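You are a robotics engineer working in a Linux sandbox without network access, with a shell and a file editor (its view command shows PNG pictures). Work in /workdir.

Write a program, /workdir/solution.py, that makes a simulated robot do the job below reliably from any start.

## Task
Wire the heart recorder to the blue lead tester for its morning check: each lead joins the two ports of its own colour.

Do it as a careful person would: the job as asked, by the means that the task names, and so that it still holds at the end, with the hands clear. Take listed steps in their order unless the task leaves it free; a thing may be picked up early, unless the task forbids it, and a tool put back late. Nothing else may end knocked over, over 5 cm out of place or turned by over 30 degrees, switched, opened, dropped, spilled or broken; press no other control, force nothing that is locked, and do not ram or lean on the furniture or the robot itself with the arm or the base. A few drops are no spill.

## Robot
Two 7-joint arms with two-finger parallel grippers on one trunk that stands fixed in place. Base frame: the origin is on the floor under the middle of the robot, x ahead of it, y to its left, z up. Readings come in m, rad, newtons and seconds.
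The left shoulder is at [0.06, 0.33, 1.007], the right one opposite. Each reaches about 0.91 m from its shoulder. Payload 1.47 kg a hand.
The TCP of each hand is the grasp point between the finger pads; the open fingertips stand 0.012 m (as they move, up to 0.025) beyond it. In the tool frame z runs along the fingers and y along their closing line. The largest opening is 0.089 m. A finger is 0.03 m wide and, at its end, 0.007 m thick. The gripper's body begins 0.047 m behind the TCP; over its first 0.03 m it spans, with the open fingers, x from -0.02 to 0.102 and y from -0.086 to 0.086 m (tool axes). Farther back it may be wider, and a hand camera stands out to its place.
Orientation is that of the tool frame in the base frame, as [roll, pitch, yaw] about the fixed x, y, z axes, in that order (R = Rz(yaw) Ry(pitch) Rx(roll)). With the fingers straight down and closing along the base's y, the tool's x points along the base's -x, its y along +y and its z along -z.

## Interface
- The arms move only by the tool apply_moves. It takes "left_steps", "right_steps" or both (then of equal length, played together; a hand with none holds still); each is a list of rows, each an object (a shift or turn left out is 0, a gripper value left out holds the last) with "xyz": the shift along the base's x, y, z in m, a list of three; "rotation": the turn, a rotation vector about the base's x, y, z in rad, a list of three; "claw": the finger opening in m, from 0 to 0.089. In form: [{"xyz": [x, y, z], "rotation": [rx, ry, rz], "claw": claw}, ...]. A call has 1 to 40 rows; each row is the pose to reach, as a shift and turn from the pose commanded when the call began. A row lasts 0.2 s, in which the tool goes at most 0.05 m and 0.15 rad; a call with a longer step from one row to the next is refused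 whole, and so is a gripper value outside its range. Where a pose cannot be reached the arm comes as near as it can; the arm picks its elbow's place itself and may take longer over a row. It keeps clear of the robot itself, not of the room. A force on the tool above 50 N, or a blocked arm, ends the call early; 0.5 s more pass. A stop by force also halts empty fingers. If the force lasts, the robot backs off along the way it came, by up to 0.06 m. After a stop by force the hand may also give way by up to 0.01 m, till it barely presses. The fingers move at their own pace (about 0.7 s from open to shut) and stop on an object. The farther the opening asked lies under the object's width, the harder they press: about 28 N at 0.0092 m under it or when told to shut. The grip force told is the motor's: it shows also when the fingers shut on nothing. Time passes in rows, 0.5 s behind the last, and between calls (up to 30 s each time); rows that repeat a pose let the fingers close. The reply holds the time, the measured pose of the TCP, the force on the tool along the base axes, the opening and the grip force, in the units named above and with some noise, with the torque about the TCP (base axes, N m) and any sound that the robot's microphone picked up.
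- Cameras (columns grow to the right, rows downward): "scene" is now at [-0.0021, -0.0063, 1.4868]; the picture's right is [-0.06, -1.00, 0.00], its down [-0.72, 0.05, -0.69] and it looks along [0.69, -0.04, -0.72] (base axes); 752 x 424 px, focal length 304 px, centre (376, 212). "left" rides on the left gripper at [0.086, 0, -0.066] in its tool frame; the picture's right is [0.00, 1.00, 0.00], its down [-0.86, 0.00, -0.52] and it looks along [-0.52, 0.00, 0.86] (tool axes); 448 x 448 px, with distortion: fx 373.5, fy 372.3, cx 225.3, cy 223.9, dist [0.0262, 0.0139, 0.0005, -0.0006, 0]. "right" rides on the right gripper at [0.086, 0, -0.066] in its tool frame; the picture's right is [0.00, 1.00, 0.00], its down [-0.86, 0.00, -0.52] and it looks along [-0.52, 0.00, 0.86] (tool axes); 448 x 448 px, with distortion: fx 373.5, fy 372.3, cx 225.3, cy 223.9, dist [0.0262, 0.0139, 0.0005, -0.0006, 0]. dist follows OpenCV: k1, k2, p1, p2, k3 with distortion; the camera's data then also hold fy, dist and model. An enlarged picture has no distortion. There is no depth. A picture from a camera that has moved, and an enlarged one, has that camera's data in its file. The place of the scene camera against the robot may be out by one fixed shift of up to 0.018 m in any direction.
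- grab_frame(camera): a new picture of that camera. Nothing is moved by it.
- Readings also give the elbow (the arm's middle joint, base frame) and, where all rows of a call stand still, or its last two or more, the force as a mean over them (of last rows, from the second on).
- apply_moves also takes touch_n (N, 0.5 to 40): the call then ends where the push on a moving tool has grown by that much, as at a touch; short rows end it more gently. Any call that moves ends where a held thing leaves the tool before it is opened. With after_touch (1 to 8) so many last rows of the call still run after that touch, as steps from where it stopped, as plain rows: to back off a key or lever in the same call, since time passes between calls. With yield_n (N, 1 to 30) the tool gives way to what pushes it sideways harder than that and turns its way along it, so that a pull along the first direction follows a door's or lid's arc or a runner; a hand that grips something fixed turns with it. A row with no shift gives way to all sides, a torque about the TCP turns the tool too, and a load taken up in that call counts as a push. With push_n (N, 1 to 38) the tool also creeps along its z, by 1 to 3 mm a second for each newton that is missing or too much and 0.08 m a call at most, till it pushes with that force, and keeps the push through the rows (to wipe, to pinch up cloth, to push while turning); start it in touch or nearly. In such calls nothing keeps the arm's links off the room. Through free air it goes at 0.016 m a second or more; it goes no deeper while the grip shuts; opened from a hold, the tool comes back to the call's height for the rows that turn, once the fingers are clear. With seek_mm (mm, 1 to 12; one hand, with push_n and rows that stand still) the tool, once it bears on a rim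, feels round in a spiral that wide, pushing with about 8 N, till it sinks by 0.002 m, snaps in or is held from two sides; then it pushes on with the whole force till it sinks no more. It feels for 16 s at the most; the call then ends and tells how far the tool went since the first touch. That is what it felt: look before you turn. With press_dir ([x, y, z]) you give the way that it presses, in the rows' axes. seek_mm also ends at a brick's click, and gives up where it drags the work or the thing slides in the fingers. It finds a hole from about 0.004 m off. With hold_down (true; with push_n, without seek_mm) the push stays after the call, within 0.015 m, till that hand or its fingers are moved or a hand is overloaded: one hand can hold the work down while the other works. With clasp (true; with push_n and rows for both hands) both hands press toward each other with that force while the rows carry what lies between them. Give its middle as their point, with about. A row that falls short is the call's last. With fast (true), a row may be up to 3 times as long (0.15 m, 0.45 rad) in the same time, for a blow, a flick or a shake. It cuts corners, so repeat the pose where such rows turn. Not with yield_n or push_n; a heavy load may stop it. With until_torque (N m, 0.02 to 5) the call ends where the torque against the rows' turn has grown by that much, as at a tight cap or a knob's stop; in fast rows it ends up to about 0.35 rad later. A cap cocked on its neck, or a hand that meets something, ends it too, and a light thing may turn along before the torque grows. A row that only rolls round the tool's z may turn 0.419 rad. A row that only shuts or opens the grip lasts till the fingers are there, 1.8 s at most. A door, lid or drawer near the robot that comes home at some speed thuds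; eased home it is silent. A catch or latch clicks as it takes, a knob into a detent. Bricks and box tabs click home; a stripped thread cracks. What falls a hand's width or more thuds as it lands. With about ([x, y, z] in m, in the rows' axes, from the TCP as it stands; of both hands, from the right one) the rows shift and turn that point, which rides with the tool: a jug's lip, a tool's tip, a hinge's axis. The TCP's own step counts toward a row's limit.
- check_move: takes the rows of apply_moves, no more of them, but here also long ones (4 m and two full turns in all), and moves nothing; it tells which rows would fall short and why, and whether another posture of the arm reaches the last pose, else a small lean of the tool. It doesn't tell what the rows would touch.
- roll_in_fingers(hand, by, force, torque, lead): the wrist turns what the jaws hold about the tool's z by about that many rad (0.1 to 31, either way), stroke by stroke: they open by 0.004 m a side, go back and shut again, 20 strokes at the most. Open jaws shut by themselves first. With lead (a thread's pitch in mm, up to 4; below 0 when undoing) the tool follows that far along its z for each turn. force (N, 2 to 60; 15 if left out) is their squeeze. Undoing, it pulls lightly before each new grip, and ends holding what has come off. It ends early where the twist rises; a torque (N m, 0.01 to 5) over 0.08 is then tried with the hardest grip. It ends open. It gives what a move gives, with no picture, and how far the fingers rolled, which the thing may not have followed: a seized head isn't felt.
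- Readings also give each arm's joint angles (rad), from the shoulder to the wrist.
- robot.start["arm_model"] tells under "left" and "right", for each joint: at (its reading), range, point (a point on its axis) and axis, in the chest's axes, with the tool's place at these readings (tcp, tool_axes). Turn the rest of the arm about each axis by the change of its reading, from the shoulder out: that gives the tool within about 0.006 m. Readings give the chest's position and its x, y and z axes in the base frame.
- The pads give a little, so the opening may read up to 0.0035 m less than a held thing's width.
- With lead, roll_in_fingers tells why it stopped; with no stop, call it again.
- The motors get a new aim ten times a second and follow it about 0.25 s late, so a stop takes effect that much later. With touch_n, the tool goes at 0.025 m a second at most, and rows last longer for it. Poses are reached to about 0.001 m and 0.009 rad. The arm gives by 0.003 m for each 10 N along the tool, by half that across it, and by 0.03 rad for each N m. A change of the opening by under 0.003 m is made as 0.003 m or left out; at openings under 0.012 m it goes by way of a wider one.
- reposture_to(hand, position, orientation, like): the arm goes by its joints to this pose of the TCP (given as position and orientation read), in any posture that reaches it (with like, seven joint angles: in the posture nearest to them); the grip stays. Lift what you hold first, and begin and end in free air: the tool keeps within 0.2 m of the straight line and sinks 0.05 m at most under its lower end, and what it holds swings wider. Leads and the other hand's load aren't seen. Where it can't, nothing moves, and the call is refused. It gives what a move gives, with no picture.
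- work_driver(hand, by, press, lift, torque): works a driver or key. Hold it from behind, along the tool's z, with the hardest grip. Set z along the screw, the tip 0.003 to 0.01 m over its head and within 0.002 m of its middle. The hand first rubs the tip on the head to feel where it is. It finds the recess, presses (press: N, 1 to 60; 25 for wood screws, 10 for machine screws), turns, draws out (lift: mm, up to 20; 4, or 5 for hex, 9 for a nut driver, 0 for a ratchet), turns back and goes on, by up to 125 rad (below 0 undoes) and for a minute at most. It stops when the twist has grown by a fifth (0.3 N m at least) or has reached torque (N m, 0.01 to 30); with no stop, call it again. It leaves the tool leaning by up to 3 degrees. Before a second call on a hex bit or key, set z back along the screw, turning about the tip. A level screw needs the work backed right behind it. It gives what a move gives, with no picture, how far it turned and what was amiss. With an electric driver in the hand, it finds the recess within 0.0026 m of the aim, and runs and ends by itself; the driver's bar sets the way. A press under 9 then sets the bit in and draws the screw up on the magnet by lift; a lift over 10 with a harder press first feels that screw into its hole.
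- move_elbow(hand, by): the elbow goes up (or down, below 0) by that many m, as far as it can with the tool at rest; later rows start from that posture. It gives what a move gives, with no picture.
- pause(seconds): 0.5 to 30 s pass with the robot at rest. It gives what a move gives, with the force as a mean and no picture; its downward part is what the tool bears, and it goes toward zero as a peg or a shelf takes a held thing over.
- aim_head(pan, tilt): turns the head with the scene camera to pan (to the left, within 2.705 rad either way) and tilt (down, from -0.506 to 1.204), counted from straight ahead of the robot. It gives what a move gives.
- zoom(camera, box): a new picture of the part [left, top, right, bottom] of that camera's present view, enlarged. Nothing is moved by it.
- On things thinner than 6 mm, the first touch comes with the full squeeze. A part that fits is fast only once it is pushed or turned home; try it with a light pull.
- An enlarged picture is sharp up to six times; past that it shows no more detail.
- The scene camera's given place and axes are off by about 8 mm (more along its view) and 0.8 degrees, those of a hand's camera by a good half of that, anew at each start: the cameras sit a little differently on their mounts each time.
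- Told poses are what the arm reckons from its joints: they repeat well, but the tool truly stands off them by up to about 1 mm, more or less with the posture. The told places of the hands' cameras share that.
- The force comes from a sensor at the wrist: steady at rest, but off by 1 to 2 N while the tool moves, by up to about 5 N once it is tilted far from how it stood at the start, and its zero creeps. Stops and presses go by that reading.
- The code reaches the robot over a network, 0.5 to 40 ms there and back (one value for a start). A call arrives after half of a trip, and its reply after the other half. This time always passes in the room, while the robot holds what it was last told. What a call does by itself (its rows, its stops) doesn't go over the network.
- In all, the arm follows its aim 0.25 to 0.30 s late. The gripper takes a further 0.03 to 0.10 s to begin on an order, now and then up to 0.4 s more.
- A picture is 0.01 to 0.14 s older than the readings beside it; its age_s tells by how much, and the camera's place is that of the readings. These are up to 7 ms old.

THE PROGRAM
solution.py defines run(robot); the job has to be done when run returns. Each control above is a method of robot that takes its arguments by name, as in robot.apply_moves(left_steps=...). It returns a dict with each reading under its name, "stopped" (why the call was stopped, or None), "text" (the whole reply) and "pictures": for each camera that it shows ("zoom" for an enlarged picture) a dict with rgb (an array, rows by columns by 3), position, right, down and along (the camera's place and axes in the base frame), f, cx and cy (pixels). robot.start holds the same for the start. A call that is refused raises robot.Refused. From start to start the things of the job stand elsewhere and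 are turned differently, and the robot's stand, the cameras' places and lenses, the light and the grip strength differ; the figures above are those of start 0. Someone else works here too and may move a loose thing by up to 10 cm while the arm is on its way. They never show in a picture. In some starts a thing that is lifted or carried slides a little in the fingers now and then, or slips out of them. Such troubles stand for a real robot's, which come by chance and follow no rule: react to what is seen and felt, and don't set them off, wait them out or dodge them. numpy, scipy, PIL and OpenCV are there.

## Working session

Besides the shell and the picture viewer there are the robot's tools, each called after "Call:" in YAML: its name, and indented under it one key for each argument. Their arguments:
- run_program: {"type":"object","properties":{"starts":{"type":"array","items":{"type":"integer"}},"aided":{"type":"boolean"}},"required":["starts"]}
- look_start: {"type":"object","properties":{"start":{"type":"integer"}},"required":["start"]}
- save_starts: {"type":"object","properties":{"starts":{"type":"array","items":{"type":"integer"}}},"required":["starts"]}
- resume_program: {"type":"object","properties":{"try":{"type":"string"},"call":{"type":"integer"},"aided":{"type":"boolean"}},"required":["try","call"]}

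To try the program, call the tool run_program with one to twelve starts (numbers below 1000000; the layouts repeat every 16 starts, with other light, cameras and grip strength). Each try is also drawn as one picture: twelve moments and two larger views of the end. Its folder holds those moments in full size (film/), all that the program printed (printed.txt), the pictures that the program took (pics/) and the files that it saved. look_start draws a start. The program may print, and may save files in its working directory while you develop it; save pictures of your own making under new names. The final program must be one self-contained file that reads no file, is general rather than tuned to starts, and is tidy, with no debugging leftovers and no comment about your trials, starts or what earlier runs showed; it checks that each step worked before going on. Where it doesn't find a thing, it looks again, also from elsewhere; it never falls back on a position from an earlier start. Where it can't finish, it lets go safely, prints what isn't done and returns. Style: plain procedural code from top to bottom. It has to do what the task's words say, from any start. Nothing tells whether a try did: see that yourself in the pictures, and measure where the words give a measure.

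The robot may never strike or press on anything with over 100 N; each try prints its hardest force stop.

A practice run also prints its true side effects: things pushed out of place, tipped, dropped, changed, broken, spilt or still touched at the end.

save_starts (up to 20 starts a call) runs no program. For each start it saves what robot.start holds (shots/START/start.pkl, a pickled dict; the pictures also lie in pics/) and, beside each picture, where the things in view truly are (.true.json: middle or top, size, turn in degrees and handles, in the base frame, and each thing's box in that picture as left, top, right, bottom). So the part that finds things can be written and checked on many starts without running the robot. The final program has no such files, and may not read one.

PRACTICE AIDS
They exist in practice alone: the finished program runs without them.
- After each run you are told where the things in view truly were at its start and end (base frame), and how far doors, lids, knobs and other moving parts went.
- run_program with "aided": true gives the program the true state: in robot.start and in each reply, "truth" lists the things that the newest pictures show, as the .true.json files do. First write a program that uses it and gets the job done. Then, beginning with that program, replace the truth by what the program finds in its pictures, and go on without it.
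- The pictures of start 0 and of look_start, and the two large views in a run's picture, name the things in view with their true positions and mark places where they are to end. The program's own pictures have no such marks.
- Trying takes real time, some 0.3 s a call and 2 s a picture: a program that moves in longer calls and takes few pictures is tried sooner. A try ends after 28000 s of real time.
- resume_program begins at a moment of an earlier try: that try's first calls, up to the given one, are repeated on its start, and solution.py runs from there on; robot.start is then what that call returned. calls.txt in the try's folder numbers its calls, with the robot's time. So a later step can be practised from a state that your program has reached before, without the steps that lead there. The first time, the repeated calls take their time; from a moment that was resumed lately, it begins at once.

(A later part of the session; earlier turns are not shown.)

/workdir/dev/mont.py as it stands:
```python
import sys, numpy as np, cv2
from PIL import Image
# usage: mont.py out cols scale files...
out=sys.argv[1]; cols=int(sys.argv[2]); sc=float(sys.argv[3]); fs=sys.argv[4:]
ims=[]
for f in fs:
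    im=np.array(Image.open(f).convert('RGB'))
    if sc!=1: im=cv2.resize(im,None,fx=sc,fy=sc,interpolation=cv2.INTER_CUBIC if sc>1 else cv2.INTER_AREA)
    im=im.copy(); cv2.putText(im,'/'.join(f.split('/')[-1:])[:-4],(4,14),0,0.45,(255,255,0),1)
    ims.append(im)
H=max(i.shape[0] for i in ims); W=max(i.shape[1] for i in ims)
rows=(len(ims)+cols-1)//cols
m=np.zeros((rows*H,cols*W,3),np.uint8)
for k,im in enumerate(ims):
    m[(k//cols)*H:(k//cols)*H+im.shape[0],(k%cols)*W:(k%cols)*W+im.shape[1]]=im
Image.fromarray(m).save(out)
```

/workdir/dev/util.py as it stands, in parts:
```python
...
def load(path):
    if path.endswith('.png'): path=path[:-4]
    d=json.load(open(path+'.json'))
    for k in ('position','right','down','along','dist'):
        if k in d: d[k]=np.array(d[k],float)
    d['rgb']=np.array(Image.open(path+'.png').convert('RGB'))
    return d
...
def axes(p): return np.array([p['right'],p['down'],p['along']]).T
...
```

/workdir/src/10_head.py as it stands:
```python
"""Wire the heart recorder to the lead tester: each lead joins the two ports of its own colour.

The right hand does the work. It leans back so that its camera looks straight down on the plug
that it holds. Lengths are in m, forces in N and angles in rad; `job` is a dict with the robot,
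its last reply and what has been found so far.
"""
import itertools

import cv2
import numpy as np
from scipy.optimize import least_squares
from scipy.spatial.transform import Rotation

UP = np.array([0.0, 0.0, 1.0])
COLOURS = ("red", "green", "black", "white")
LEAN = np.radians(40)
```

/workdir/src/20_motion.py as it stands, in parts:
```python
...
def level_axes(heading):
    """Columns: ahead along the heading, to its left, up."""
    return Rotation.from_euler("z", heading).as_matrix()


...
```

Call:
run_program:
  starts: [20,21,22,23,24,25,26,27,28,29,30,31]
  aided: true

```text
start 20: the program ran to its end; ended at 57 s after 53 calls; force stops 0; side effects: none; picture: runs/013_start20/film.png
truly, at the start (base frame, m): green lead middle [0.561, -0.173, 0.742]; green plug middle [0.55, 0.023, 0.746], turned 9.0 degrees; green plug middle [0.572, -0.369, 0.746], turned 10.0 degrees; white lead middle [0.565, 0.006, 0.742]; white plug middle [0.534, 0.2, 0.746], turned 12.0 degrees; white plug middle [0.582, -0.189, 0.746], turned 13.0 degrees; red lead middle [0.656, -0.163, 0.743]; red plug middle [0.629, 0.031, 0.746], turned 12.0 degrees; red plug middle [0.663, -0.357, 0.746], turned 14.0 degrees; black lead middle [0.619, -0.027, 0.743]; black plug middle [0.59, 0.159, 0.746], turned 16.0 degrees; black plug middle [0.634, -0.216, 0.746], turned -5.0 degrees; round tape measure middle [0.6, 0.23, 0.749], turned -90.0 degrees
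truly, at the end (base frame, m): green lead middle [0.561, -0.173, 0.742]; green plug middle [0.55, 0.023, 0.746], turned 9.0 degrees; white lead middle [0.565, 0.006, 0.742]; white plug middle [0.534, 0.2, 0.746], turned 12.0 degrees; white plug middle [0.582, -0.189, 0.746], turned 13.0 degrees; red lead middle [0.656, -0.163, 0.743]; red plug middle [0.629, 0.031, 0.746], turned 12.0 degrees; black lead middle [0.619, -0.027, 0.743]; black plug middle [0.59, 0.159, 0.746], turned 16.0 degrees; black plug middle [0.634, -0.216, 0.746], turned -5.0 degrees; lead tester middle [0.815, -0.231, 0.782], turned -114.0 degrees; heart recorder middle [0.802, 0.007, 0.783], turned -89.0 degrees; round tape measure middle [0.6, 0.23, 0.749], turned -90.0 degrees; thick memo pad middle [0.695, 0.223, 0.748], turned -87.0 degrees; small ward tablet middle [0.645, 0.405, 0.802], turned 180.0 degrees

start 21: the program ran to its end; ended at 58 s after 53 calls; force stops 0; side effects: none; picture: runs/013_start21/film.png
truly, at the start (base frame, m): green lead middle [0.546, -0.093, 0.742]; green plug middle [0.553, 0.102, 0.746], turned 4.0 degrees; green plug middle [0.54, -0.289, 0.746], turned 4.0 degrees; white lead middle [0.578, -0.059, 0.742]; white plug middle [0.583, 0.136, 0.746], turned 4.0 degrees; white plug middle [0.573, -0.255, 0.746], turned 4.0 degrees; red lead middle [0.651, -0.21, 0.742]; red plug middle [0.614, -0.015, 0.746], turned 21.0 degrees; red plug middle [0.729, -0.389, 0.746], turned 22.0 degrees; black lead middle [0.637, -0.079, 0.743]; black plug middle [0.623, 0.117, 0.746], turned 7.0 degrees; black plug middle [0.636, -0.275, 0.746], turned 4.0 degrees; round tape measure middle [0.6, 0.23, 0.749], turned -90.0 degrees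; rounds card middle [0.645, 0.329, 0.797], turned -180.0 degrees; thick memo pad middle [0.695, 0.223, 0.748], turned -87.0 degrees; small ward tablet middle [0.645, 0.405, 0.802], turned -180.0 degrees
truly, at the end (base frame, m): green lead middle [0.546, -0.093, 0.742]; green plug middle [0.553, 0.102, 0.746], turned 4.0 degrees; green plug middle [0.54, -0.289, 0.746], turned 4.0 degrees; white lead middle [0.578, -0.059, 0.742]; white plug middle [0.583, 0.136, 0.746], turned 4.0 degrees; white plug middle [0.573, -0.255, 0.746], turned 4.0 degrees; red lead middle [0.651, -0.21, 0.742]; red plug middle [0.614, -0.015, 0.746], turned 21.0 degrees; black lead middle [0.637, -0.079, 0.743]; black plug middle [0.623, 0.117, 0.746], turned 7.0 degrees; black plug middle [0.636, -0.275, 0.746], turned 4.0 degrees; lead tester middle [0.761, -0.214, 0.782], turned -96.0 degrees; heart recorder middle [0.82, 0.017, 0.783], turned -93.0 degrees; round tape measure middle [0.6, 0.23, 0.749], turned -90.0 degrees; thick memo pad middle [0.695, 0.223, 0.748], turned -87.0 degrees; small ward tablet middle [0.645, 0.405, 0.802], turned -180.0 degrees

start 22: the program ran to its end; ended at 56 s after 53 calls; force stops 0; side effects: none; picture: runs/013_start22/film.png
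truly, at the start (base frame, m): green lead middle [0.534, -0.154, 0.742]; green plug middle [0.541, 0.042, 0.746], turned 4.0 degrees; green plug middle [0.527, -0.35, 0.746], turned 4.0 degrees; white lead middle [0.591, -0.043, 0.742]; white plug middle [0.61, 0.152, 0.746], turned 0.0 degrees; white plug middle [0.583, -0.239, 0.746], turned 2.0 degrees; red lead middle [0.612, -0.121, 0.742]; red plug middle [0.616, 0.077, 0.746], turned 0.0 degrees; red plug middle [0.581, -0.314, 0.746], turned -2.0 degrees; black lead middle [0.659, -0.07, 0.742]; black plug middle [0.664, 0.126, 0.746], turned 4.0 degrees; black plug middle [0.654, -0.266, 0.746], turned 5.0 degrees; round tape measure middle [0.6, 0.23, 0.749], turned -90.0 degrees
truly, at the end (base frame, m): green lead middle [0.534, -0.154, 0.742]; green plug middle [0.541, 0.042, 0.746], turned 4.0 degrees; white lead middle [0.591, -0.043, 0.742]; white plug middle [0.61, 0.152, 0.746], turned 0.0 degrees; white plug middle [0.583, -0.239, 0.746], turned 2.0 degrees; red lead middle [0.612, -0.121, 0.742]; red plug middle [0.616, 0.077, 0.746], turned 0.0 degrees; red plug middle [0.581, -0.314, 0.746], turned -2.0 degrees; black lead middle [0.659, -0.07, 0.742]; black plug middle [0.664, 0.126, 0.746], turned 4.0 degrees; black plug middle [0.654, -0.266, 0.746], turned 5.0 degrees; lead tester middle [0.753, -0.186, 0.782], turned -90.0 degrees; heart recorder middle [0.818, 0.029, 0.783], turned -90.0 degrees; round tape measure middle [0.6, 0.23, 0.749], turned -90.0 degrees; thick memo pad middle [0.695, 0.223, 0.748], turned -87.0 degrees; small ward tablet middle [0.645, 0.405, 0.802], turned 180.0 degrees

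start 23: the program ran to its end; ended at 57 s after 53 calls; force stops 0; side effects: none; picture: runs/013_start23/film.png
truly, at the start (base frame, m): green lead middle [0.536, -0.26, 0.742]; green plug middle [0.534, -0.064, 0.746], turned 6.0 degrees; green plug middle [0.538, -0.456, 0.746], turned 7.0 degrees; white lead middle [0.669, -0.251, 0.742]; white plug middle [0.682, -0.057, 0.746], turned 2.0 degrees; white plug middle [0.656, -0.445, 0.746], turned 3.0 degrees; red lead middle [0.618, -0.155, 0.742]; red plug middle [0.618, 0.041, 0.746], turned 6.0 degrees; red plug middle [0.617, -0.351, 0.746], turned 6.0 degrees; black lead middle [0.652, -0.181, 0.744]; black plug middle [0.648, 0.013, 0.746], turned -1.0 degrees; black plug middle [0.661, -0.375, 0.746], turned -175.0 degrees; round tape measure middle [0.6, 0.13, 0.749], turned -90.0 degrees; rounds card middle [0.645, 0.228, 0.797], turned 180.0 degrees; lead tester middle [0.758, -0.296, 0.782], turned -91.0 degrees; small ward tablet middle [0.645, 0.305, 0.802], turned 180.0 degrees
truly, at the end (base frame, m): green lead middle [0.536, -0.26, 0.742]; green plug middle [0.534, -0.064, 0.746], turned 6.0 degrees; white lead middle [0.669, -0.251, 0.742]; white plug middle [0.682, -0.057, 0.746], turned 2.0 degrees; red lead middle [0.618, -0.155, 0.742]; red plug middle [0.618, 0.041, 0.746], turned 6.0 degrees; black lead middle [0.652, -0.181, 0.744]; black plug middle [0.648, 0.013, 0.746], turned -1.0 degrees; black plug middle [0.661, -0.375, 0.746], turned -175.0 degrees; lead tester middle [0.758, -0.296, 0.782], turned -91.0 degrees; heart recorder middle [0.835, -0.077, 0.783], turned -88.0 degrees; round tape measure middle [0.6, 0.13, 0.749], turned -90.0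 degrees; thick memo pad middle [0.695, 0.123, 0.748], turned -87.0 degrees; rounds card middle [0.645, 0.228, 0.797], turned 180.0 degrees; orange clipboard pen flap middle [0.588, 0.51, 0.793], turned to 90.0 degrees (shut 0.0, open 91.0); chart marker middle [0.791, 0.195, 0.758], turned -90.0 degrees
truly, parts that move: orange clipboard pen flap turns from 0 (shut) to 91 (open) degrees: 90 at the start, 90 to 90 on the way, 90 at the end

start 24: the program ran to its end; ended at 58 s after 53 calls; force stops 0; side effects: none; picture: runs/013_start24/film.png
truly, at the start (base frame, m): green lead middle [0.57, -0.369, 0.742]; green plug middle [0.559, -0.174, 0.746], turned 28.0 degrees; green plug middle [0.598, -0.566, 0.746], turned 4.0 degrees; white lead middle [0.615, -0.254, 0.742]; white plug middle [0.624, -0.06, 0.746], turned 5.0 degrees; white plug middle [0.608, -0.449, 0.746], turned 2.0 degrees; red lead middle [0.639, -0.24, 0.743]; red plug middle [0.589, -0.05, 0.746], turned -167.0 degrees; red plug middle [0.667, -0.433, 0.746], turned 9.0 degrees; black lead middle [0.704, -0.347, 0.742]; black plug middle [0.709, -0.152, 0.746], turned 4.0 degrees; black plug middle [0.7, -0.543, 0.746], turned 5.0 degrees; round tape measure middle [0.65, 0.03, 0.749], turned -90.0 degrees; rounds card middle [0.695, 0.128, 0.797], turned 180.0 degrees; small ward tablet middle [0.695, 0.205, 0.802], turned 180.0 degrees; desk file holder middle [0.695, 0.17, 0.76], turned -90.0 degrees
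truly, at the end (base frame, m): green lead middle [0.57, -0.369, 0.742]; green plug middle [0.559, -0.174, 0.746], turned 28.0 degrees; white lead middle [0.615, -0.254, 0.742]; white plug middle [0.624, -0.06, 0.746], turned 5.0 degrees; red lead middle [0.639, -0.24, 0.743]; red plug middle [0.589, -0.05, 0.746], turned -167.0 degrees; black lead middle [0.704, -0.347, 0.742]; black plug middle [0.709, -0.152, 0.746], turned 4.0 degrees; black plug middle [0.7, -0.543, 0.746], turned 5.0 degrees; round tape measure middle [0.65, 0.03, 0.749], turned -90.0 degrees; thick memo pad middle [0.745, 0.023, 0.748], turned -87.0 degrees; rounds card middle [0.695, 0.128, 0.797], turned 180.0 degrees; heart recorder middle [0.871, -0.176, 0.783], turned -85.0 degrees; desk file holder middle [0.695, 0.17, 0.76], turned -90.0 degrees; small ward tablet middle [0.695, 0.205, 0.802], turned 180.0 degrees; lead tester middle [0.812, -0.426, 0.782], turned -93.0 degrees
truly, parts that move: orange clipboard pen flap turns from 0 (shut) to 91 (open) degrees: 90 at the start, 90 to 90 on the way, 90 at the end

start 25: the program ran to its end; ended at 60 s after 53 calls; force stops 0; side effects: none; picture: runs/013_start25/film.png
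truly, at the start (base frame, m): green lead middle [0.606, -0.367, 0.742]; green plug middle [0.588, -0.172, 0.746], turned 11.0 degrees; green plug middle [0.623, -0.563, 0.746], turned 11.0 degrees; white lead middle [0.628, -0.239, 0.742]; white plug middle [0.626, -0.043, 0.746], turned 6.0 degrees; white plug middle [0.63, -0.435, 0.746], turned 6.0 degrees; red lead middle [0.707, -0.375, 0.755]; red plug middle [0.686, -0.19, 0.746], turned -162.0 degrees; red plug middle [0.689, -0.564, 0.746], turned -10.0 degrees; black lead middle [0.699, -0.292, 0.742]; black plug middle [0.701, -0.098, 0.746], turned 5.0 degrees; black plug middle [0.699, -0.487, 0.746], turned 6.0 degrees; round tape measure middle [0.65, 0.03, 0.749], turned -90.0 degrees; rounds card middle [0.695, 0.128, 0.797], turned 180.0 degrees
truly, at the end (base frame, m): green lead middle [0.606, -0.367, 0.742]; green plug middle [0.588, -0.172, 0.746], turned 11.0 degrees; white lead middle [0.628, -0.239, 0.742]; white plug middle [0.626, -0.043, 0.746], turned 6.0 degrees; red lead middle [0.707, -0.375, 0.755]; red plug middle [0.686, -0.19, 0.746], turned -162.0 degrees; black lead middle [0.699, -0.292, 0.742]; black plug middle [0.701, -0.098, 0.746], turned 5.0 degrees; black plug middle [0.699, -0.487, 0.746], turned 6.0 degrees; round tape measure middle [0.65, 0.03, 0.749], turned -90.0 degrees; thick memo pad middle [0.745, 0.023, 0.748], turned -87.0 degrees; rounds card middle [0.695, 0.128, 0.797], turned 180.0 degrees; heart recorder middle [0.864, -0.182, 0.783], turned -87.0 degrees; desk file holder middle [0.695, 0.17, 0.76], turned -90.0 degrees; lead tester middle [0.8, -0.419, 0.782], turned -90.0 degrees; small ward tablet middle [0.695, 0.205, 0.802], turned 180.0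 degrees
truly, parts that move: orange clipboard pen flap turns from 0 (shut) to 91 (open) degrees: 90 at the start, 90 to 90 on the way, 90 at the end

start 26: the program ran to its end; ended at 54 s after 53 calls; force stops 0; side effects: none; picture: runs/013_start26/film.png
truly, at the start (base frame, m): green lead middle [0.534, -0.2, 0.742]; green plug middle [0.527, -0.004, 0.746], turned 8.0 degrees; green plug middle [0.541, -0.396, 0.746], turned 8.0 degrees; white lead middle [0.583, -0.188, 0.742]; white plug middle [0.577, 0.008, 0.746], turned 8.0 degrees; white plug middle [0.59, -0.384, 0.746], turned 8.0 degrees; red lead middle [0.628, -0.261, 0.742]; red plug middle [0.611, -0.065, 0.746], turned 11.0 degrees; red plug middle [0.645, -0.456, 0.746], turned 11.0 degrees; black lead middle [0.671, -0.175, 0.742]; black plug middle [0.685, 0.02, 0.746], turned 2.0 degrees; black plug middle [0.657, -0.371, 0.746], turned 2.0 degrees; round tape measure middle [0.6, 0.13, 0.749], turned -90.0 degrees; rounds card middle [0.645, 0.229, 0.797], turned -180.0 degrees; small ward tablet middle [0.645, 0.305, 0.802], turned -180.0 degrees; thick memo pad middle [0.695, 0.123, 0.748], turned -87.0 degrees
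truly, at the end (base frame, m): green lead middle [0.534, -0.2, 0.742]; green plug middle [0.527, -0.004, 0.746], turned 8.0 degrees; white lead middle [0.583, -0.188, 0.742]; white plug middle [0.577, 0.008, 0.746], turned 8.0 degrees; red lead middle [0.628, -0.261, 0.742]; red plug middle [0.611, -0.065, 0.746], turned 11.0 degrees; black lead middle [0.671, -0.175, 0.742]; black plug middle [0.685, 0.02, 0.746], turned 2.0 degrees; lead tester middle [0.785, -0.31, 0.782], turned -88.0 degrees; round tape measure middle [0.6, 0.13, 0.749], turned -90.0 degrees; heart recorder middle [0.844, -0.066, 0.783], turned -82.0 degrees; thick memo pad middle [0.695, 0.123, 0.748], turned -87.0 degrees; rounds card middle [0.645, 0.229, 0.797], turned -180.0 degrees; orange clipboard pen flap middle [0.587, 0.51, 0.793], turned to 90.0 degrees (shut 0.0, open 91.0); chart marker middle [0.791, 0.195, 0.758], turned -90.0 degrees
truly, parts that move: orange clipboard pen flap turns from 0 (shut) to 91 (open) degrees: 90 at the start, 90 to 90 on the way, 90 at the end

start 27: the program ran to its end; ended at 59 s after 53 calls; force stops 0; side effects: none; picture: runs/013_start27/film.png
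truly, at the start (base frame, m): green lead middle [0.542, -0.287, 0.742]; green plug middle [0.537, -0.091, 0.746], turned 7.0 degrees; green plug middle [0.547, -0.483, 0.746], turned 7.0 degrees; white lead middle [0.583, -0.284, 0.742]; white plug middle [0.576, -0.089, 0.746], turned 8.0 degrees; white plug middle [0.59, -0.48, 0.746], turned 8.0 degrees; red lead middle [0.641, -0.296, 0.743]; red plug middle [0.642, -0.104, 0.746], turned 6.0 degrees; red plug middle [0.636, -0.491, 0.746], turned 15.0 degrees; black lead middle [0.655, -0.214, 0.743]; black plug middle [0.644, -0.022, 0.746], turned 11.0 degrees; black plug middle [0.659, -0.408, 0.746], turned -12.0 degrees; round tape measure middle [0.6, 0.08, 0.749], turned -90.0 degrees; rounds card middle [0.645, 0.179, 0.797], turned -180.0 degrees; thick memo pad middle [0.695, 0.073, 0.748], turned -87.0 degrees; small ward tablet middle [0.645, 0.255, 0.802], turned -180.0 degrees
truly, at the end (base frame, m): green lead middle [0.542, -0.287, 0.742]; green plug middle [0.537, -0.091, 0.746], turned 7.0 degrees; white lead middle [0.583, -0.284, 0.742]; white plug middle [0.576, -0.089, 0.746], turned 8.0 degrees; red lead middle [0.641, -0.296, 0.743]; red plug middle [0.642, -0.104, 0.746], turned 6.0 degrees; black lead middle [0.655, -0.214, 0.743]; black plug middle [0.644, -0.022, 0.746], turned 11.0 degrees; round tape measure middle [0.6, 0.08, 0.749], turned -90.0 degrees; thick memo pad middle [0.695, 0.073, 0.748], turned -87.0 degrees; heart recorder middle [0.848, -0.123, 0.783], turned -82.0 degrees; rounds card middle [0.645, 0.179, 0.797], turned -180.0 degrees; lead tester middle [0.808, -0.371, 0.782], turned -105.0 degrees; chart marker middle [0.791, 0.145, 0.758], turned -90.0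 degrees; desk file holder middle [0.645, 0.22, 0.76], turned -90.0 degrees; orange clipboard pen flap middle [0.587, 0.46, 0.793], turned to 90.0 degrees (shut 0.0, open 91.0)
truly, parts that move: orange clipboard pen flap turns from 0 (shut) to 91 (open) degrees: 90 at the start, 90 to 90 on the way, 90 at the end

start 28: the program ran to its end; ended at 55 s after 53 calls; force stops 0; side effects: none; picture: runs/013_start28/film.png
truly, at the start (base frame, m): green lead middle [0.571, -0.2, 0.744]; green plug middle [0.542, -0.013, 0.749], turned -34.0 degrees; green plug middle [0.59, -0.392, 0.746], turned 45.0 degrees; white lead middle [0.553, -0.09, 0.743]; white plug middle [0.552, 0.105, 0.746], turned 21.0 degrees; white plug middle [0.563, -0.286, 0.746], turned 7.0 degrees; red lead middle [0.625, -0.074, 0.742]; red plug middle [0.624, 0.122, 0.746], turned 6.0 degrees; red plug middle [0.626, -0.27, 0.746], turned 6.0 degrees; black lead middle [0.658, -0.078, 0.742]; black plug middle [0.658, 0.118, 0.746], turned 5.0 degrees; black plug middle [0.658, -0.274, 0.746], turned 6.0 degrees; round tape measure middle [0.6, 0.23, 0.749], turned -90.0 degrees
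truly, at the end (base frame, m): green lead middle [0.571, -0.2, 0.744]; green plug middle [0.542, -0.013, 0.749], turned -34.0 degrees; white lead middle [0.553, -0.09, 0.743]; white plug middle [0.552, 0.105, 0.746], turned 21.0 degrees; white plug middle [0.563, -0.286, 0.746], turned 7.0 degrees; red lead middle [0.625, -0.074, 0.742]; red plug middle [0.624, 0.122, 0.746], turned 6.0 degrees; red plug middle [0.626, -0.27, 0.746], turned 6.0 degrees; black lead middle [0.658, -0.078, 0.742]; black plug middle [0.658, 0.118, 0.746], turned 5.0 degrees; black plug middle [0.658, -0.274, 0.746], turned 6.0 degrees; lead tester middle [0.806, -0.196, 0.782], turned -93.0 degrees; heart recorder middle [0.811, 0.025, 0.783], turned -91.0 degrees; round tape measure middle [0.6, 0.23, 0.749], turned -90.0 degrees; thick memo pad middle [0.695, 0.223, 0.748], turned -87.0 degrees; small ward tablet middle [0.645, 0.405, 0.802], turned 180.0 degrees

start 29: the program ran to its end; ended at 54 s after 53 calls; force stops 0; side effects: none; picture: runs/013_start29/film.png
truly, at the start (base frame, m): green lead middle [0.523, -0.066, 0.742]; green plug middle [0.523, 0.13, 0.746], turned 6.0 degrees; green plug middle [0.524, -0.262, 0.746], turned 6.0 degrees; white lead middle [0.575, -0.115, 0.742]; white plug middle [0.564, 0.081, 0.746], turned 3.0 degrees; white plug middle [0.59, -0.311, 0.746], turned 10.0 degrees; red lead middle [0.639, -0.148, 0.743]; red plug middle [0.635, 0.048, 0.746], turned 5.0 degrees; red plug middle [0.64, -0.343, 0.746], turned 5.0 degrees; black lead middle [0.61, -0.031, 0.742]; black plug middle [0.561, 0.159, 0.746], turned 21.0 degrees; black plug middle [0.654, -0.222, 0.746], turned 119.0 degrees; round tape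 measure middle [0.6, 0.23, 0.749], turned -90.0 degrees; rounds card middle [0.645, 0.328, 0.797], turned 180.0 degrees; thick memo pad middle [0.695, 0.223, 0.748], turned -87.0 degrees; small ward tablet middle [0.645, 0.405, 0.802], turned 180.0 degrees
truly, at the end (base frame, m): green lead middle [0.523, -0.066, 0.742]; green plug middle [0.523, 0.13, 0.746], turned 6.0 degrees; green plug middle [0.524, -0.262, 0.746], turned 6.0 degrees; white lead middle [0.575, -0.115, 0.742]; white plug middle [0.564, 0.081, 0.746], turned 3.0 degrees; white plug middle [0.59, -0.311, 0.746], turned 10.0 degrees; red lead middle [0.639, -0.148, 0.743]; red plug middle [0.635, 0.048, 0.746], turned 5.0 degrees; red plug middle [0.64, -0.343, 0.746], turned 5.0 degrees; black lead middle [0.61, -0.031, 0.742]; black plug middle [0.561, 0.159, 0.746], turned 21.0 degrees; black plug middle [0.654, -0.222, 0.746], turned 119.0 degrees; lead tester middle [0.758, -0.218, 0.782], turned -90.0 degrees; heart recorder middle [0.822, 0.029, 0.783], turned -82.0 degrees; round tape measure middle [0.6, 0.23, 0.749], turned -90.0 degrees; thick memo pad middle [0.695, 0.223, 0.748], turned -87.0 degrees

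start 30: the program ran to its end; ended at 56 s after 53 calls; force stops 0; side effects: none; picture: runs/013_start30/film.png
truly, at the start (base frame, m): green lead middle [0.527, -0.082, 0.742]; green plug middle [0.53, 0.114, 0.746], turned 5.0 degrees; green plug middle [0.523, -0.278, 0.746], turned 5.0 degrees; white lead middle [0.579, -0.13, 0.743]; white plug middle [0.58, 0.064, 0.746], turned -1.0 degrees; white plug middle [0.583, -0.325, 0.746], turned 152.0 degrees; red lead middle [0.598, -0.04, 0.742]; red plug middle [0.58, 0.154, 0.746], turned 9.0 degrees; red plug middle [0.612, -0.235, 0.746], turned 7.0 degrees; black lead middle [0.658, -0.072, 0.742]; black plug middle [0.667, 0.124, 0.746], turned 3.0 degrees; black plug middle [0.65, -0.268, 0.746], turned 3.0 degrees; lead tester middle [0.776, -0.215, 0.782], turned -95.0 degrees; round tape measure middle [0.6, 0.23, 0.749], turned -90.0 degrees; rounds card middle [0.645, 0.329, 0.797], turned -180.0 degrees; small ward tablet middle [0.645, 0.405, 0.802], turned -180.0 degrees
truly, at the end (base frame, m): green lead middle [0.527, -0.082, 0.742]; green plug middle [0.53, 0.114, 0.746], turned 5.0 degrees; white lead middle [0.579, -0.13, 0.743]; white plug middle [0.58, 0.064, 0.746], turned -1.0 degrees; white plug middle [0.583, -0.325, 0.746], turned 152.0 degrees; red lead middle [0.598, -0.04, 0.742]; red plug middle [0.58, 0.154, 0.746], turned 9.0 degrees; red plug middle [0.612, -0.235, 0.746], turned 7.0 degrees; black lead middle [0.658, -0.072, 0.742]; black plug middle [0.667, 0.124, 0.746], turned 3.0 degrees; black plug middle [0.65, -0.268, 0.746], turned 3.0 degrees; lead tester middle [0.776, -0.215, 0.782], turned -95.0 degrees; heart recorder middle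 [0.819, 0.021, 0.783], turned -93.0 degrees; round tape measure middle [0.6, 0.23, 0.749], turned -90.0 degrees; thick memo pad middle [0.695, 0.223, 0.748], turned -87.0 degrees; small ward tablet middle [0.645, 0.405, 0.802], turned -180.0 degrees

start 31: the program ran to its end; ended at 54 s after 53 calls; force stops 0; side effects: none; picture: runs/013_start31/film.png
truly, at the start (base frame, m): green lead middle [0.565, -0.233, 0.742]; green plug middle [0.551, -0.038, 0.746], turned 13.0 degrees; green plug middle [0.601, -0.427, 0.746], turned 13.0 degrees; white lead middle [0.592, -0.045, 0.744]; white plug middle [0.601, 0.149, 0.746], turned -2.0 degrees; white plug middle [0.574, -0.238, 0.746], turned 173.0 degrees; red lead middle [0.599, -0.101, 0.743]; red plug middle [0.569, 0.087, 0.746], turned 9.0 degrees; red plug middle [0.616, -0.293, 0.746], turned 15.0 degrees; black lead middle [0.657, -0.067, 0.742]; black plug middle [0.648, 0.128, 0.746], turned 8.0 degrees; black plug middle [0.666, -0.263, 0.746], turned 9.0 degrees; round tape measure middle [0.6, 0.23, 0.749], turned -90.0 degrees; rounds card middle [0.645, 0.328, 0.797], turned 180.0 degrees
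truly, at the end (base frame, m): green lead middle [0.565, -0.233, 0.742]; green plug middle [0.551, -0.038, 0.746], turned 13.0 degrees; white lead middle [0.592, -0.045, 0.744]; white plug middle [0.601, 0.149, 0.746], turned -2.0 degrees; white plug middle [0.574, -0.238, 0.746], turned 173.0 degrees; red lead middle [0.599, -0.101, 0.743]; red plug middle [0.569, 0.087, 0.746], turned 9.0 degrees; red plug middle [0.616, -0.293, 0.746], turned 15.0 degrees; black lead middle [0.657, -0.067, 0.742]; black plug middle [0.648, 0.128, 0.746], turned 8.0 degrees; black plug middle [0.666, -0.263, 0.746], turned 9.0 degrees; lead tester middle [0.781, -0.201, 0.782], turned -89.0 degrees; heart recorder middle [0.814, 0.022, 0.783], turned -93.0 degrees; round tape measure middle [0.6, 0.23, 0.749], turned -90.0 degrees; thick memo pad middle [0.695, 0.223, 0.748], turned -87.0 degrees; small ward tablet middle [0.645, 0.405, 0.802], turned 180.0 degrees
```

```bash
cd /workdir; python3 dev/mont.py dev/a.png 4 1 $(for s in 20 21 22 23 24 25 26 27 28 29 30 31; do ls runs/013_start$s/pics/*right.png | sed -n 2p; done)
```

```text
(no output)
```

View /workdir/dev/a.png

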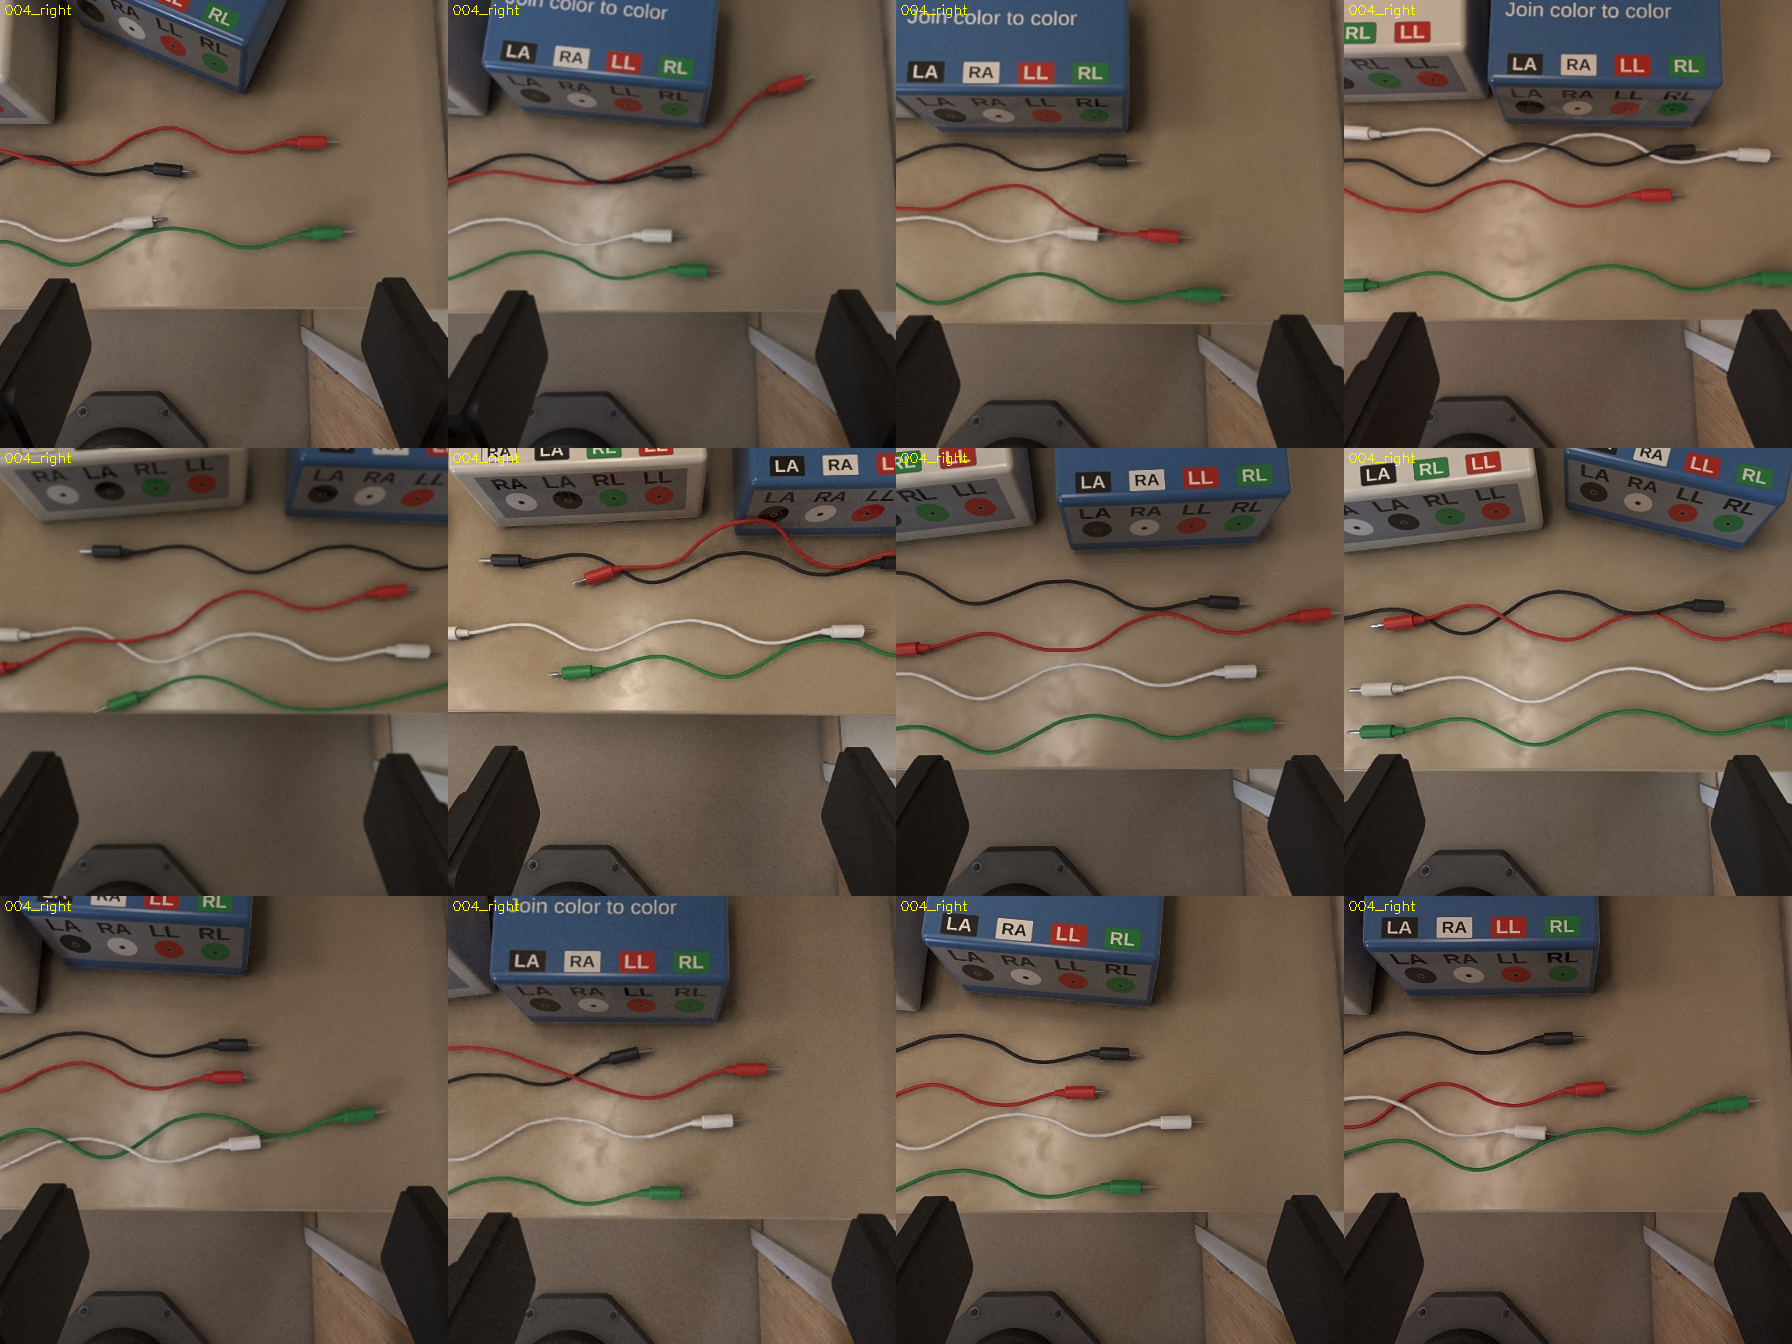

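```bash
cd /workdir; cat > src/30_camera.py <<'EOF'

# ---------------------------------------------------------------- the hand's camera

def view_from(picture):
    """A picture as logarithms of its colours, with its camera's data."""
    return {"log": np.log(picture["rgb"].astype(np.float32) + 6), "position": np.array(picture["position"]),
            "axes": np.array([picture["right"], picture["down"], picture["along"]]).T,
            "focal": np.array([picture["f"], picture.get("fy", picture["f"])]),
            "centre": np.array([picture["cx"], picture["cy"]]) - 0.5, "dist": picture.get("dist", np.zeros(5))}


def take_view(job, box=None):
    if box is None:
        return view_from(job["robot"].grab_frame(camera="right")["pictures"]["right"])
    return view_from(job["robot"].zoom(camera="right", box=box)["pictures"]["zoom"])


def project(mount, view, points):
    """Pixels of points. `mount` is how the camera sits off its told place: a shift and a turn in its axes."""
    turn = Rotation.from_rotvec(mount[3:]).as_matrix()
    local = (points - view["position"] - view["axes"] @ mount[:3]) @ (view["axes"] @ turn)
    x, y = np.moveaxis(local[..., :2] / np.maximum(local[..., 2:], 1e-3), -1, 0)
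    k1, k2, p1, p2, _ = view["dist"]
    square = np.minimum(x * x + y * y, 2)
    gain = 1 + square * (k1 + k2 * square) + 2 * (p1 * y + p2 * x)
    return np.stack([x * gain + p2 * square, y * gain + p1 * square], -1) * view["focal"] + view["centre"]


def colours_at(job, view, points):
    """Log colours seen at a 2-D array of points; NaN outside the picture."""
    pixels = project(job["mount"], view, points).astype(np.float32)
    return cv2.remap(view["log"], pixels, None, cv2.INTER_LINEAR, borderValue=(np.nan,) * 3)


def grid(origin, first, second):
    """The points origin + first[i] + second[j]."""
    return origin + first[:, None] + second[None, :]


def steps(direction, reach, step):
    """Evenly spaced shifts along a direction, to either side of zero."""
    count = round(reach / step)
    return np.outer(np.arange(-count, count + 1) * step, direction)

EOF
cat > src/40_panels.py <<'EOF'

# ---------------------------------------------------------------- finding the ports

def disc_scores(job, view, centres, heading, margin, spokes):
    """How much each place of a grid looks like the middle of an upright disc, from 0 to 1 by colour."""
    total = np.zeros(centres.shape[:2] + (len(COLOURS),), np.float32)
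    for angle in (np.arange(spokes) + 0.5) * 2 * np.pi / spokes:
        spoke = level_axes(heading) @ [0, np.cos(angle), np.sin(angle)]
        inner, outer = (colours_at(job, view, centres + (DISC_RADIUS + way * margin) * spoke) for way in (-1, 1))
        total += np.tanh(np.nan_to_num(inner - outer) @ DISC_TINTS)
    return total / spokes


def search_panels(job, views, middle, reach, headings, orders):
    """The best rows of four discs around a place, at most two and the best first."""
    found = []
    for heading in headings:
        ahead, left, _ = level_axes(heading).T
        centres = grid(middle, steps(ahead, reach[0], 0.0015), steps(-left, reach[1] + 1.5 * PORT_PITCH, PORT_PITCH / 14))
        scores = np.max([disc_scores(job, view, centres, heading, 0.003, 8) for view in views], axis=0)
        width = scores.shape[1] - 42
        for order in orders:
            rows = sum(scores[:, 14 * slot:14 * slot + width, COLOURS.index(name)] for slot, name in enumerate(order)) / 4
            for _ in range(2):
                i, j = np.unravel_index(rows.argmax(), rows.shape)
                found.append({"score": rows[i, j], "middle": centres[i, j + 21], "heading": heading, "order": order})
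                rows[:, max(0, j - 50):j + 50] = -1
    found.sort(key=lambda panel: -panel["score"])
    others = [panel for panel in found if abs(panel["middle"][1] - found[0]["middle"][1]) > 0.16]
    return [panel for panel in found[:1] + others[:1] if panel["score"] > 0.0]


def port_place(panel, colour):
    return panel["middle"] + level_axes(panel["heading"])[:, 1] * (1.5 - panel["order"].index(colour)) * PORT_PITCH


def disc_centre(job, view, panel, colour):
    """Where a port's disc shows on the panel's face, or None if it is not clearly there."""
    left = level_axes(panel["heading"])[:, 1]
    centre = port_place(panel, colour)
    for reach, step, margin in ((0.009, 0.001, 0.002), (0.002, 0.0002, 0.001)):
        centres = grid(centre, steps(UP, reach, step), steps(left, reach, step))
        scores = disc_scores(job, view, centres, panel["heading"], margin, 32)[..., COLOURS.index(colour)]
        if scores.max() < 0.1:
            return None
        weights = np.maximum(scores - 0.85 * scores.max(), 0)
        centre = np.tensordot(weights, centres, 2) / weights.sum()
    return centre, scores.max()

EOF
cat >> src/10_head.py <<'EOF'
BENCH_GUESS = 0.74
PORT_HEIGHT = 0.042
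PORT_PITCH = 0.042
DISC_RADIUS = 0.013
DISC_TINTS = np.array([[2.5, -2.5, 0], [-2.5, 2.5, 0], [-1.2, -1.2, -1.2], [1.2, 1.2, 1.2]], np.float32).T

EOF
cat > dev/lab.py <<'EOF'
import sys,pickle,glob,time,types,numpy as np,cv2
exec(''.join(open(f).read() for f in sorted(glob.glob('/workdir/src/[1-7]*.py'))),globals())
from PIL import Image
np.set_printoptions(precision=4,suppress=True,linewidth=220)
def save(name,im): Image.fromarray(np.clip(np.nan_to_num(im),0,255).astype(np.uint8)).save('/workdir/dev/'+name)
def logs(pat='01[23]_start*'):
    for d in sorted(glob.glob('/workdir/runs/'+pat)):
        yield d.split('/')[-1],pickle.load(open(d+'/log.pkl','rb'))
def true_panels(L):
    T={}
    for e in L:
        for t in e['truth'] or []:
            if t['name'] in('heart recorder','lead tester'):
                yaw=np.radians((t['yaw']+45)%90-45); f=np.array(t['centre'])-level_axes(yaw)[:,0]*(0.12 if 'rec' in t['name'] else 0.07); f[2]=0.782
                T[t['name']]=(f,yaw)
    return [T['heart recorder'],T['lead tester']]
EOF
cat > dev/t2.py <<'EOF'
from lab import *
for name,L in logs():
    job={'mount':np.zeros(6)}
    V=[view_from(e['pic']) for e in L if e['tag']=='survey']
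    t=time.time()
    P=search_panels(job,V,np.array([0.72,-0.18,0.782]),(0.16,0.3),np.radians(np.arange(-32,33,4)),list(itertools.permutations(COLOURS)))
    t=time.time()-t
    P.sort(key=lambda p:-p['middle'][1])
    print(name,'%.1fs'%t,*[('%.2f'%p['score'],(1000*(p['middle']-f))[:2].round(0).tolist(),round(np.degrees(p['heading']-y)),''.join(c[0] for c in p['order'])) for p,(f,y) in zip(P,true_panels(L))])
EOF
cd dev; python3 t2.py
```

```text
012_start16 2.7s ('0.87', [-5.0, 8.0], -2, 'wbgr') ('0.95', [-5.0, 12.0], 0, 'bwrg')
012_start17 2.8s ('0.95', [0.0, -4.0], 1, 'wbgr') ('0.94', [1.0, -3.0], 1, 'bwrg')
012_start18 2.6s ('0.91', [-3.0, -4.0], 2, 'wbgr') ('0.94', [-2.0, -5.0], -2, 'bwrg')
012_start19 2.8s ('0.93', [-4.0, -4.0], -1, 'wbgr') ('0.93', [-3.0, -1.0], -2, 'bwrg')
013_start20 2.8s ('0.92', [5.0, 1.0], -1, 'wbgr') ('0.93', [5.0, -0.0], 0, 'bwrg')
013_start21 2.7s ('0.86', [1.0, -3.0], -1, 'wbgr') ('0.82', [1.0, -1.0], 2, 'bwrg')
013_start22 3.0s ('0.92', [-2.0, 4.0], 0, 'wbgr') ('0.90', [-2.0, 3.0], 0, 'bwrg')
013_start23 2.9s ('0.90', [-1.0, -3.0], -2, 'wbgr') ('0.90', [-1.0, -5.0], 1, 'bwrg')
013_start24 2.7s ('0.93', [1.0, -0.0], -1, 'wbgr') ('0.74', [4.0, 39.0], -1, 'gbwr')
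013_start25 2.8s ('0.94', [-1.0, -5.0], 1, 'wbgr') ('0.80', [-1.0, 38.0], 0, 'gbwr')
013_start26 2.8s ('0.95', [-1.0, 0.0], 0, 'wbgr') ('0.81', [1.0, -3.0], 2, 'bwrg')
013_start27 3.0s ('0.94', [-6.0, 3.0], 0, 'wbgr') ('0.92', [-7.0, 4.0], -1, 'bwrg')
013_start28 2.7s ('0.91', [6.0, -3.0], 1, 'wbgr') ('0.95', [5.0, -4.0], -1, 'bwrg')
013_start29 2.4s ('0.93', [-2.0, -4.0], 0, 'wbgr') ('0.90', [-2.0, -1.0], 0, 'bwrg')
013_start30 2.5s ('0.92', [6.0, 4.0], -1, 'wbgr') ('0.93', [4.0, 2.0], 1, 'bwrg')
013_start31 2.7s ('0.88', [3.0, 1.0], -1, 'wbgr') ('0.91', [3.0, 1.0], -1, 'bwrg')
```

```bash
cd /workdir; cat > dev/t3.py <<'EOF'
from lab import *
def tool_of(e): 
    r=e['reply']; return np.array(r['right_position']),Rotation.from_euler('xyz',r['right_orientation']).as_matrix()
FINGERTIP=np.array([0.0150,0,0.0239])
def fingertip_pixel(job,view,position,tool):
    right,down,_=view['axes'].T
    places=grid(position+tool@FINGERTIP,steps(down,0.016,0.0003),steps(right,0.016,0.0003))
    edges=[(side*0.007*right+back*down,side*right) for side in(-1,1) for back in (0.002,0.004,0.006)]
    edges+=[(side*right,-down) for side in (-0.006,-0.005,-0.004,0.004,0.005,0.006)]
    score=np.mean([np.tanh((colours_at(job,view,places+p+0.0006*o)-colours_at(job,view,places+p-0.0006*o)).mean(-1)) for p,o in edges],axis=0)
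    w=np.maximum(score-0.9*score.max(),0)
    c=np.tensordot(w,places,2)/w.sum()
    return c,score.max()
ims=[]
for name,L in logs():
    job={'mount':np.zeros(6)}
    S=[e for e in L if e['tag']=='survey']; e=S[1]; v=view_from(e['pic']); p,R=tool_of(e)
    c,sc=fingertip_pixel(job,v,p,R)
    px=project(job['mount'],v,c)
    off=(c-p-R@FINGERTIP)@v['axes']
    V=[view_from(e['pic']) for e in L if e['tag']=='survey' or e['tag'].startswith('panel')]
    TP=true_panels(L)
    P=search_panels(job,V,np.array([0.72,-0.18,0.782]),(0.12,0.3),np.radians(np.arange(-28,17,4)),[('white','black','green','red'),('black','white','red','green')])
    P.sort(key=lambda p:-p['middle'][1])
    obs=[]
    for w in V:
        for k,pn in enumerate(P):
            for col in COLOURS:
                d=disc_centre(job,w,pn,col)
                if d is not None and d[1]>0.35: obs.append((w,k,col,project(job['mount'],w,d[0])))
    def res(x):
        Q=[dict(P[k],middle=np.array([x[7+3*k],x[8+3*k],x[6]]),heading=x[9+3*k]) for k in range(2)]
        return np.r_[np.concatenate([project(x[:6],w,port_place(Q[k],col))-u for w,k,col,u in obs])/1.0,(project(x[:6],v,p+R@FINGERTIP)-px)/0.2,x[:3]/0.004,x[3:6]/0.008]
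    x0=np.r_[np.zeros(6),0.782,P[0]['middle'][:2],P[0]['heading'],P[1]['middle'][:2],P[1]['heading']]
    s=least_squares(res,x0,loss='soft_l1',x_scale=0.001); x=s.x
    print(name[4:],'%.2f'%sc,(off[:2]*1000).round(1),len(obs),'rms %.2f'%np.sqrt(np.mean(s.fun[:2*len(obs)]**2)),'mount',(x[:3]*1000).round(1),np.degrees(x[3:6]).round(2),'z %.4f'%x[6],*[(1000*(x[7+3*k:9+3*k]-TP[k][0][:2])).round(1).tolist()+[round(float(np.degrees(x[9+3*k]-TP[k][1])),1)] for k in range(2)])
    im=cv2.resize(e['pic']['rgb'][240:330,180:270],None,fx=3,fy=3,interpolation=cv2.INTER_CUBIC); cv2.circle(im,tuple(((px-[180,240]+0.5)*3).astype(int).tolist()),3,(255,255,0),-1); ims.append(im)
    pickle.dump((x,P),open('/workdir/runs/'+name+'/cal.pkl','wb'))
save('a.png',np.vstack([np.hstack(ims[i:i+4]) for i in range(0,16,4)]))
EOF
cd dev; python3 t3.py
```

```text
start16 0.54 [-8.   2.4] 25 rms 0.10 mount [ 8.3 -2.7  0.5] [-0.19 -0.18 -0.  ] z 0.7754 [-0.5, 2.9, -0.2] [0.2, 3.4, -0.3]
start17 0.72 [1.6 0.5] 24 rms 0.20 mount [-0.7 -0.3 -0.1] [ 0.09 -0.45 -0.09] z 0.7839 [0.6, -0.4, 0.1] [0.7, 0.1, 0.0]
start18 0.75 [2.  6.5] 24 rms 0.25 mount [-2.1 -5.9  0.5] [ 0.24 -0.06 -0.49] z 0.7888 [0.9, 0.5, -0.0] [1.1, 1.0, -0.1]
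start19 0.60 [2.  2.9] 24 rms 0.12 mount [-1.  -2.3  0.3] [ 0.25 -0.44  0.25] z 0.7824 [1.1, -0.8, -0.1] [0.4, 0.5, -0.5]
start20 0.57 [ 0.9 -6. ] 27 rms 0.22 mount [-0.8  5.1 -0.6] [-0.39 -0.04  0.14] z 0.7753 [0.0, 1.8, -0.4] [1.0, 0.6, -0.1]
start21 0.51 [ 3.3 -2.4] 25 rms 0.16 mount [-3.1  1.4 -0.2] [-0.46 -0.04  0.17] z 0.7737 [1.2, 1.6, -0.0] [0.6, 0.9, 0.3]
start22 0.77 [-4.4  4.4] 25 rms 0.28 mount [ 4.9 -3.9  0.5] [ 0.19 -0.26  0.07] z 0.7856 [1.8, -1.4, -0.3] [1.0, -0.6, -0.1]
start23 0.67 [5.1 3.5] 26 rms 0.21 mount [-4.6 -4.   0.6] [-0.28 -0.15  0.47] z 0.7817 [0.9, 1.3, -0.4] [0.9, 1.7, -0.5]
start24 0.43 [-0.9  0.9] 21 rms 0.23 mount [ 1.7 -1.1  0.2] [-0.12 -0.4  -0.18] z 0.7822 [1.2, 0.5, 0.0] [1.8, -0.0, -0.4]
start25 0.41 [1.5 1.9] 21 rms 0.16 mount [-1.  -1.8  0.3] [ 0.01 -0.23 -0.01] z 0.7801 [2.3, -2.9, 0.4] [1.6, -2.1, 0.2]
start26 0.85 [-0.8  2.4] 24 rms 0.28 mount [ 1.5 -2.   0.3] [ 0.21 -0.37 -0.04] z 0.7864 [0.5, -0.4, -0.1] [0.5, -0.4, 0.2]
start27 0.68 [-1.2  1.9] 25 rms 0.36 mount [ 0.6 -0.5 -0.2] [0.69 0.31 0.15] z 0.7810 [0.1, -1.7, -0.1] [0.7, -2.2, 0.2]
start28 0.74 [ 2.8 -3. ] 25 rms 0.16 mount [-2.7  2.8 -0.2] [-0.09 -0.09 -0.46] z 0.7841 [0.8, 0.7, -0.1] [0.3, 0.0, 0.1]
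start29 0.72 [2.7 4.9] 25 rms 0.76 mount [-2.6 -4.4  0.4] [ 0.2  -0.    0.13] z 0.7863 [2.3, -1.8, -0.1] [0.8, -0.7, -0.1]
start30 0.82 [ 0.3 -0.8] 25 rms 0.14 mount [-1.2  0.3 -0.1] [-0.21  0.45  0.04] z 0.7853 [1.1, 1.5, -0.5] [1.3, 0.7, 0.1]
start31 0.79 [-0.2 -1.2] 25 rms 0.18 mount [-0.8  1.2  0. ] [0.02 0.51 0.01] z 0.7828 [0.7, -1.1, 0.3] [1.1, -1.3, 0.3]
```

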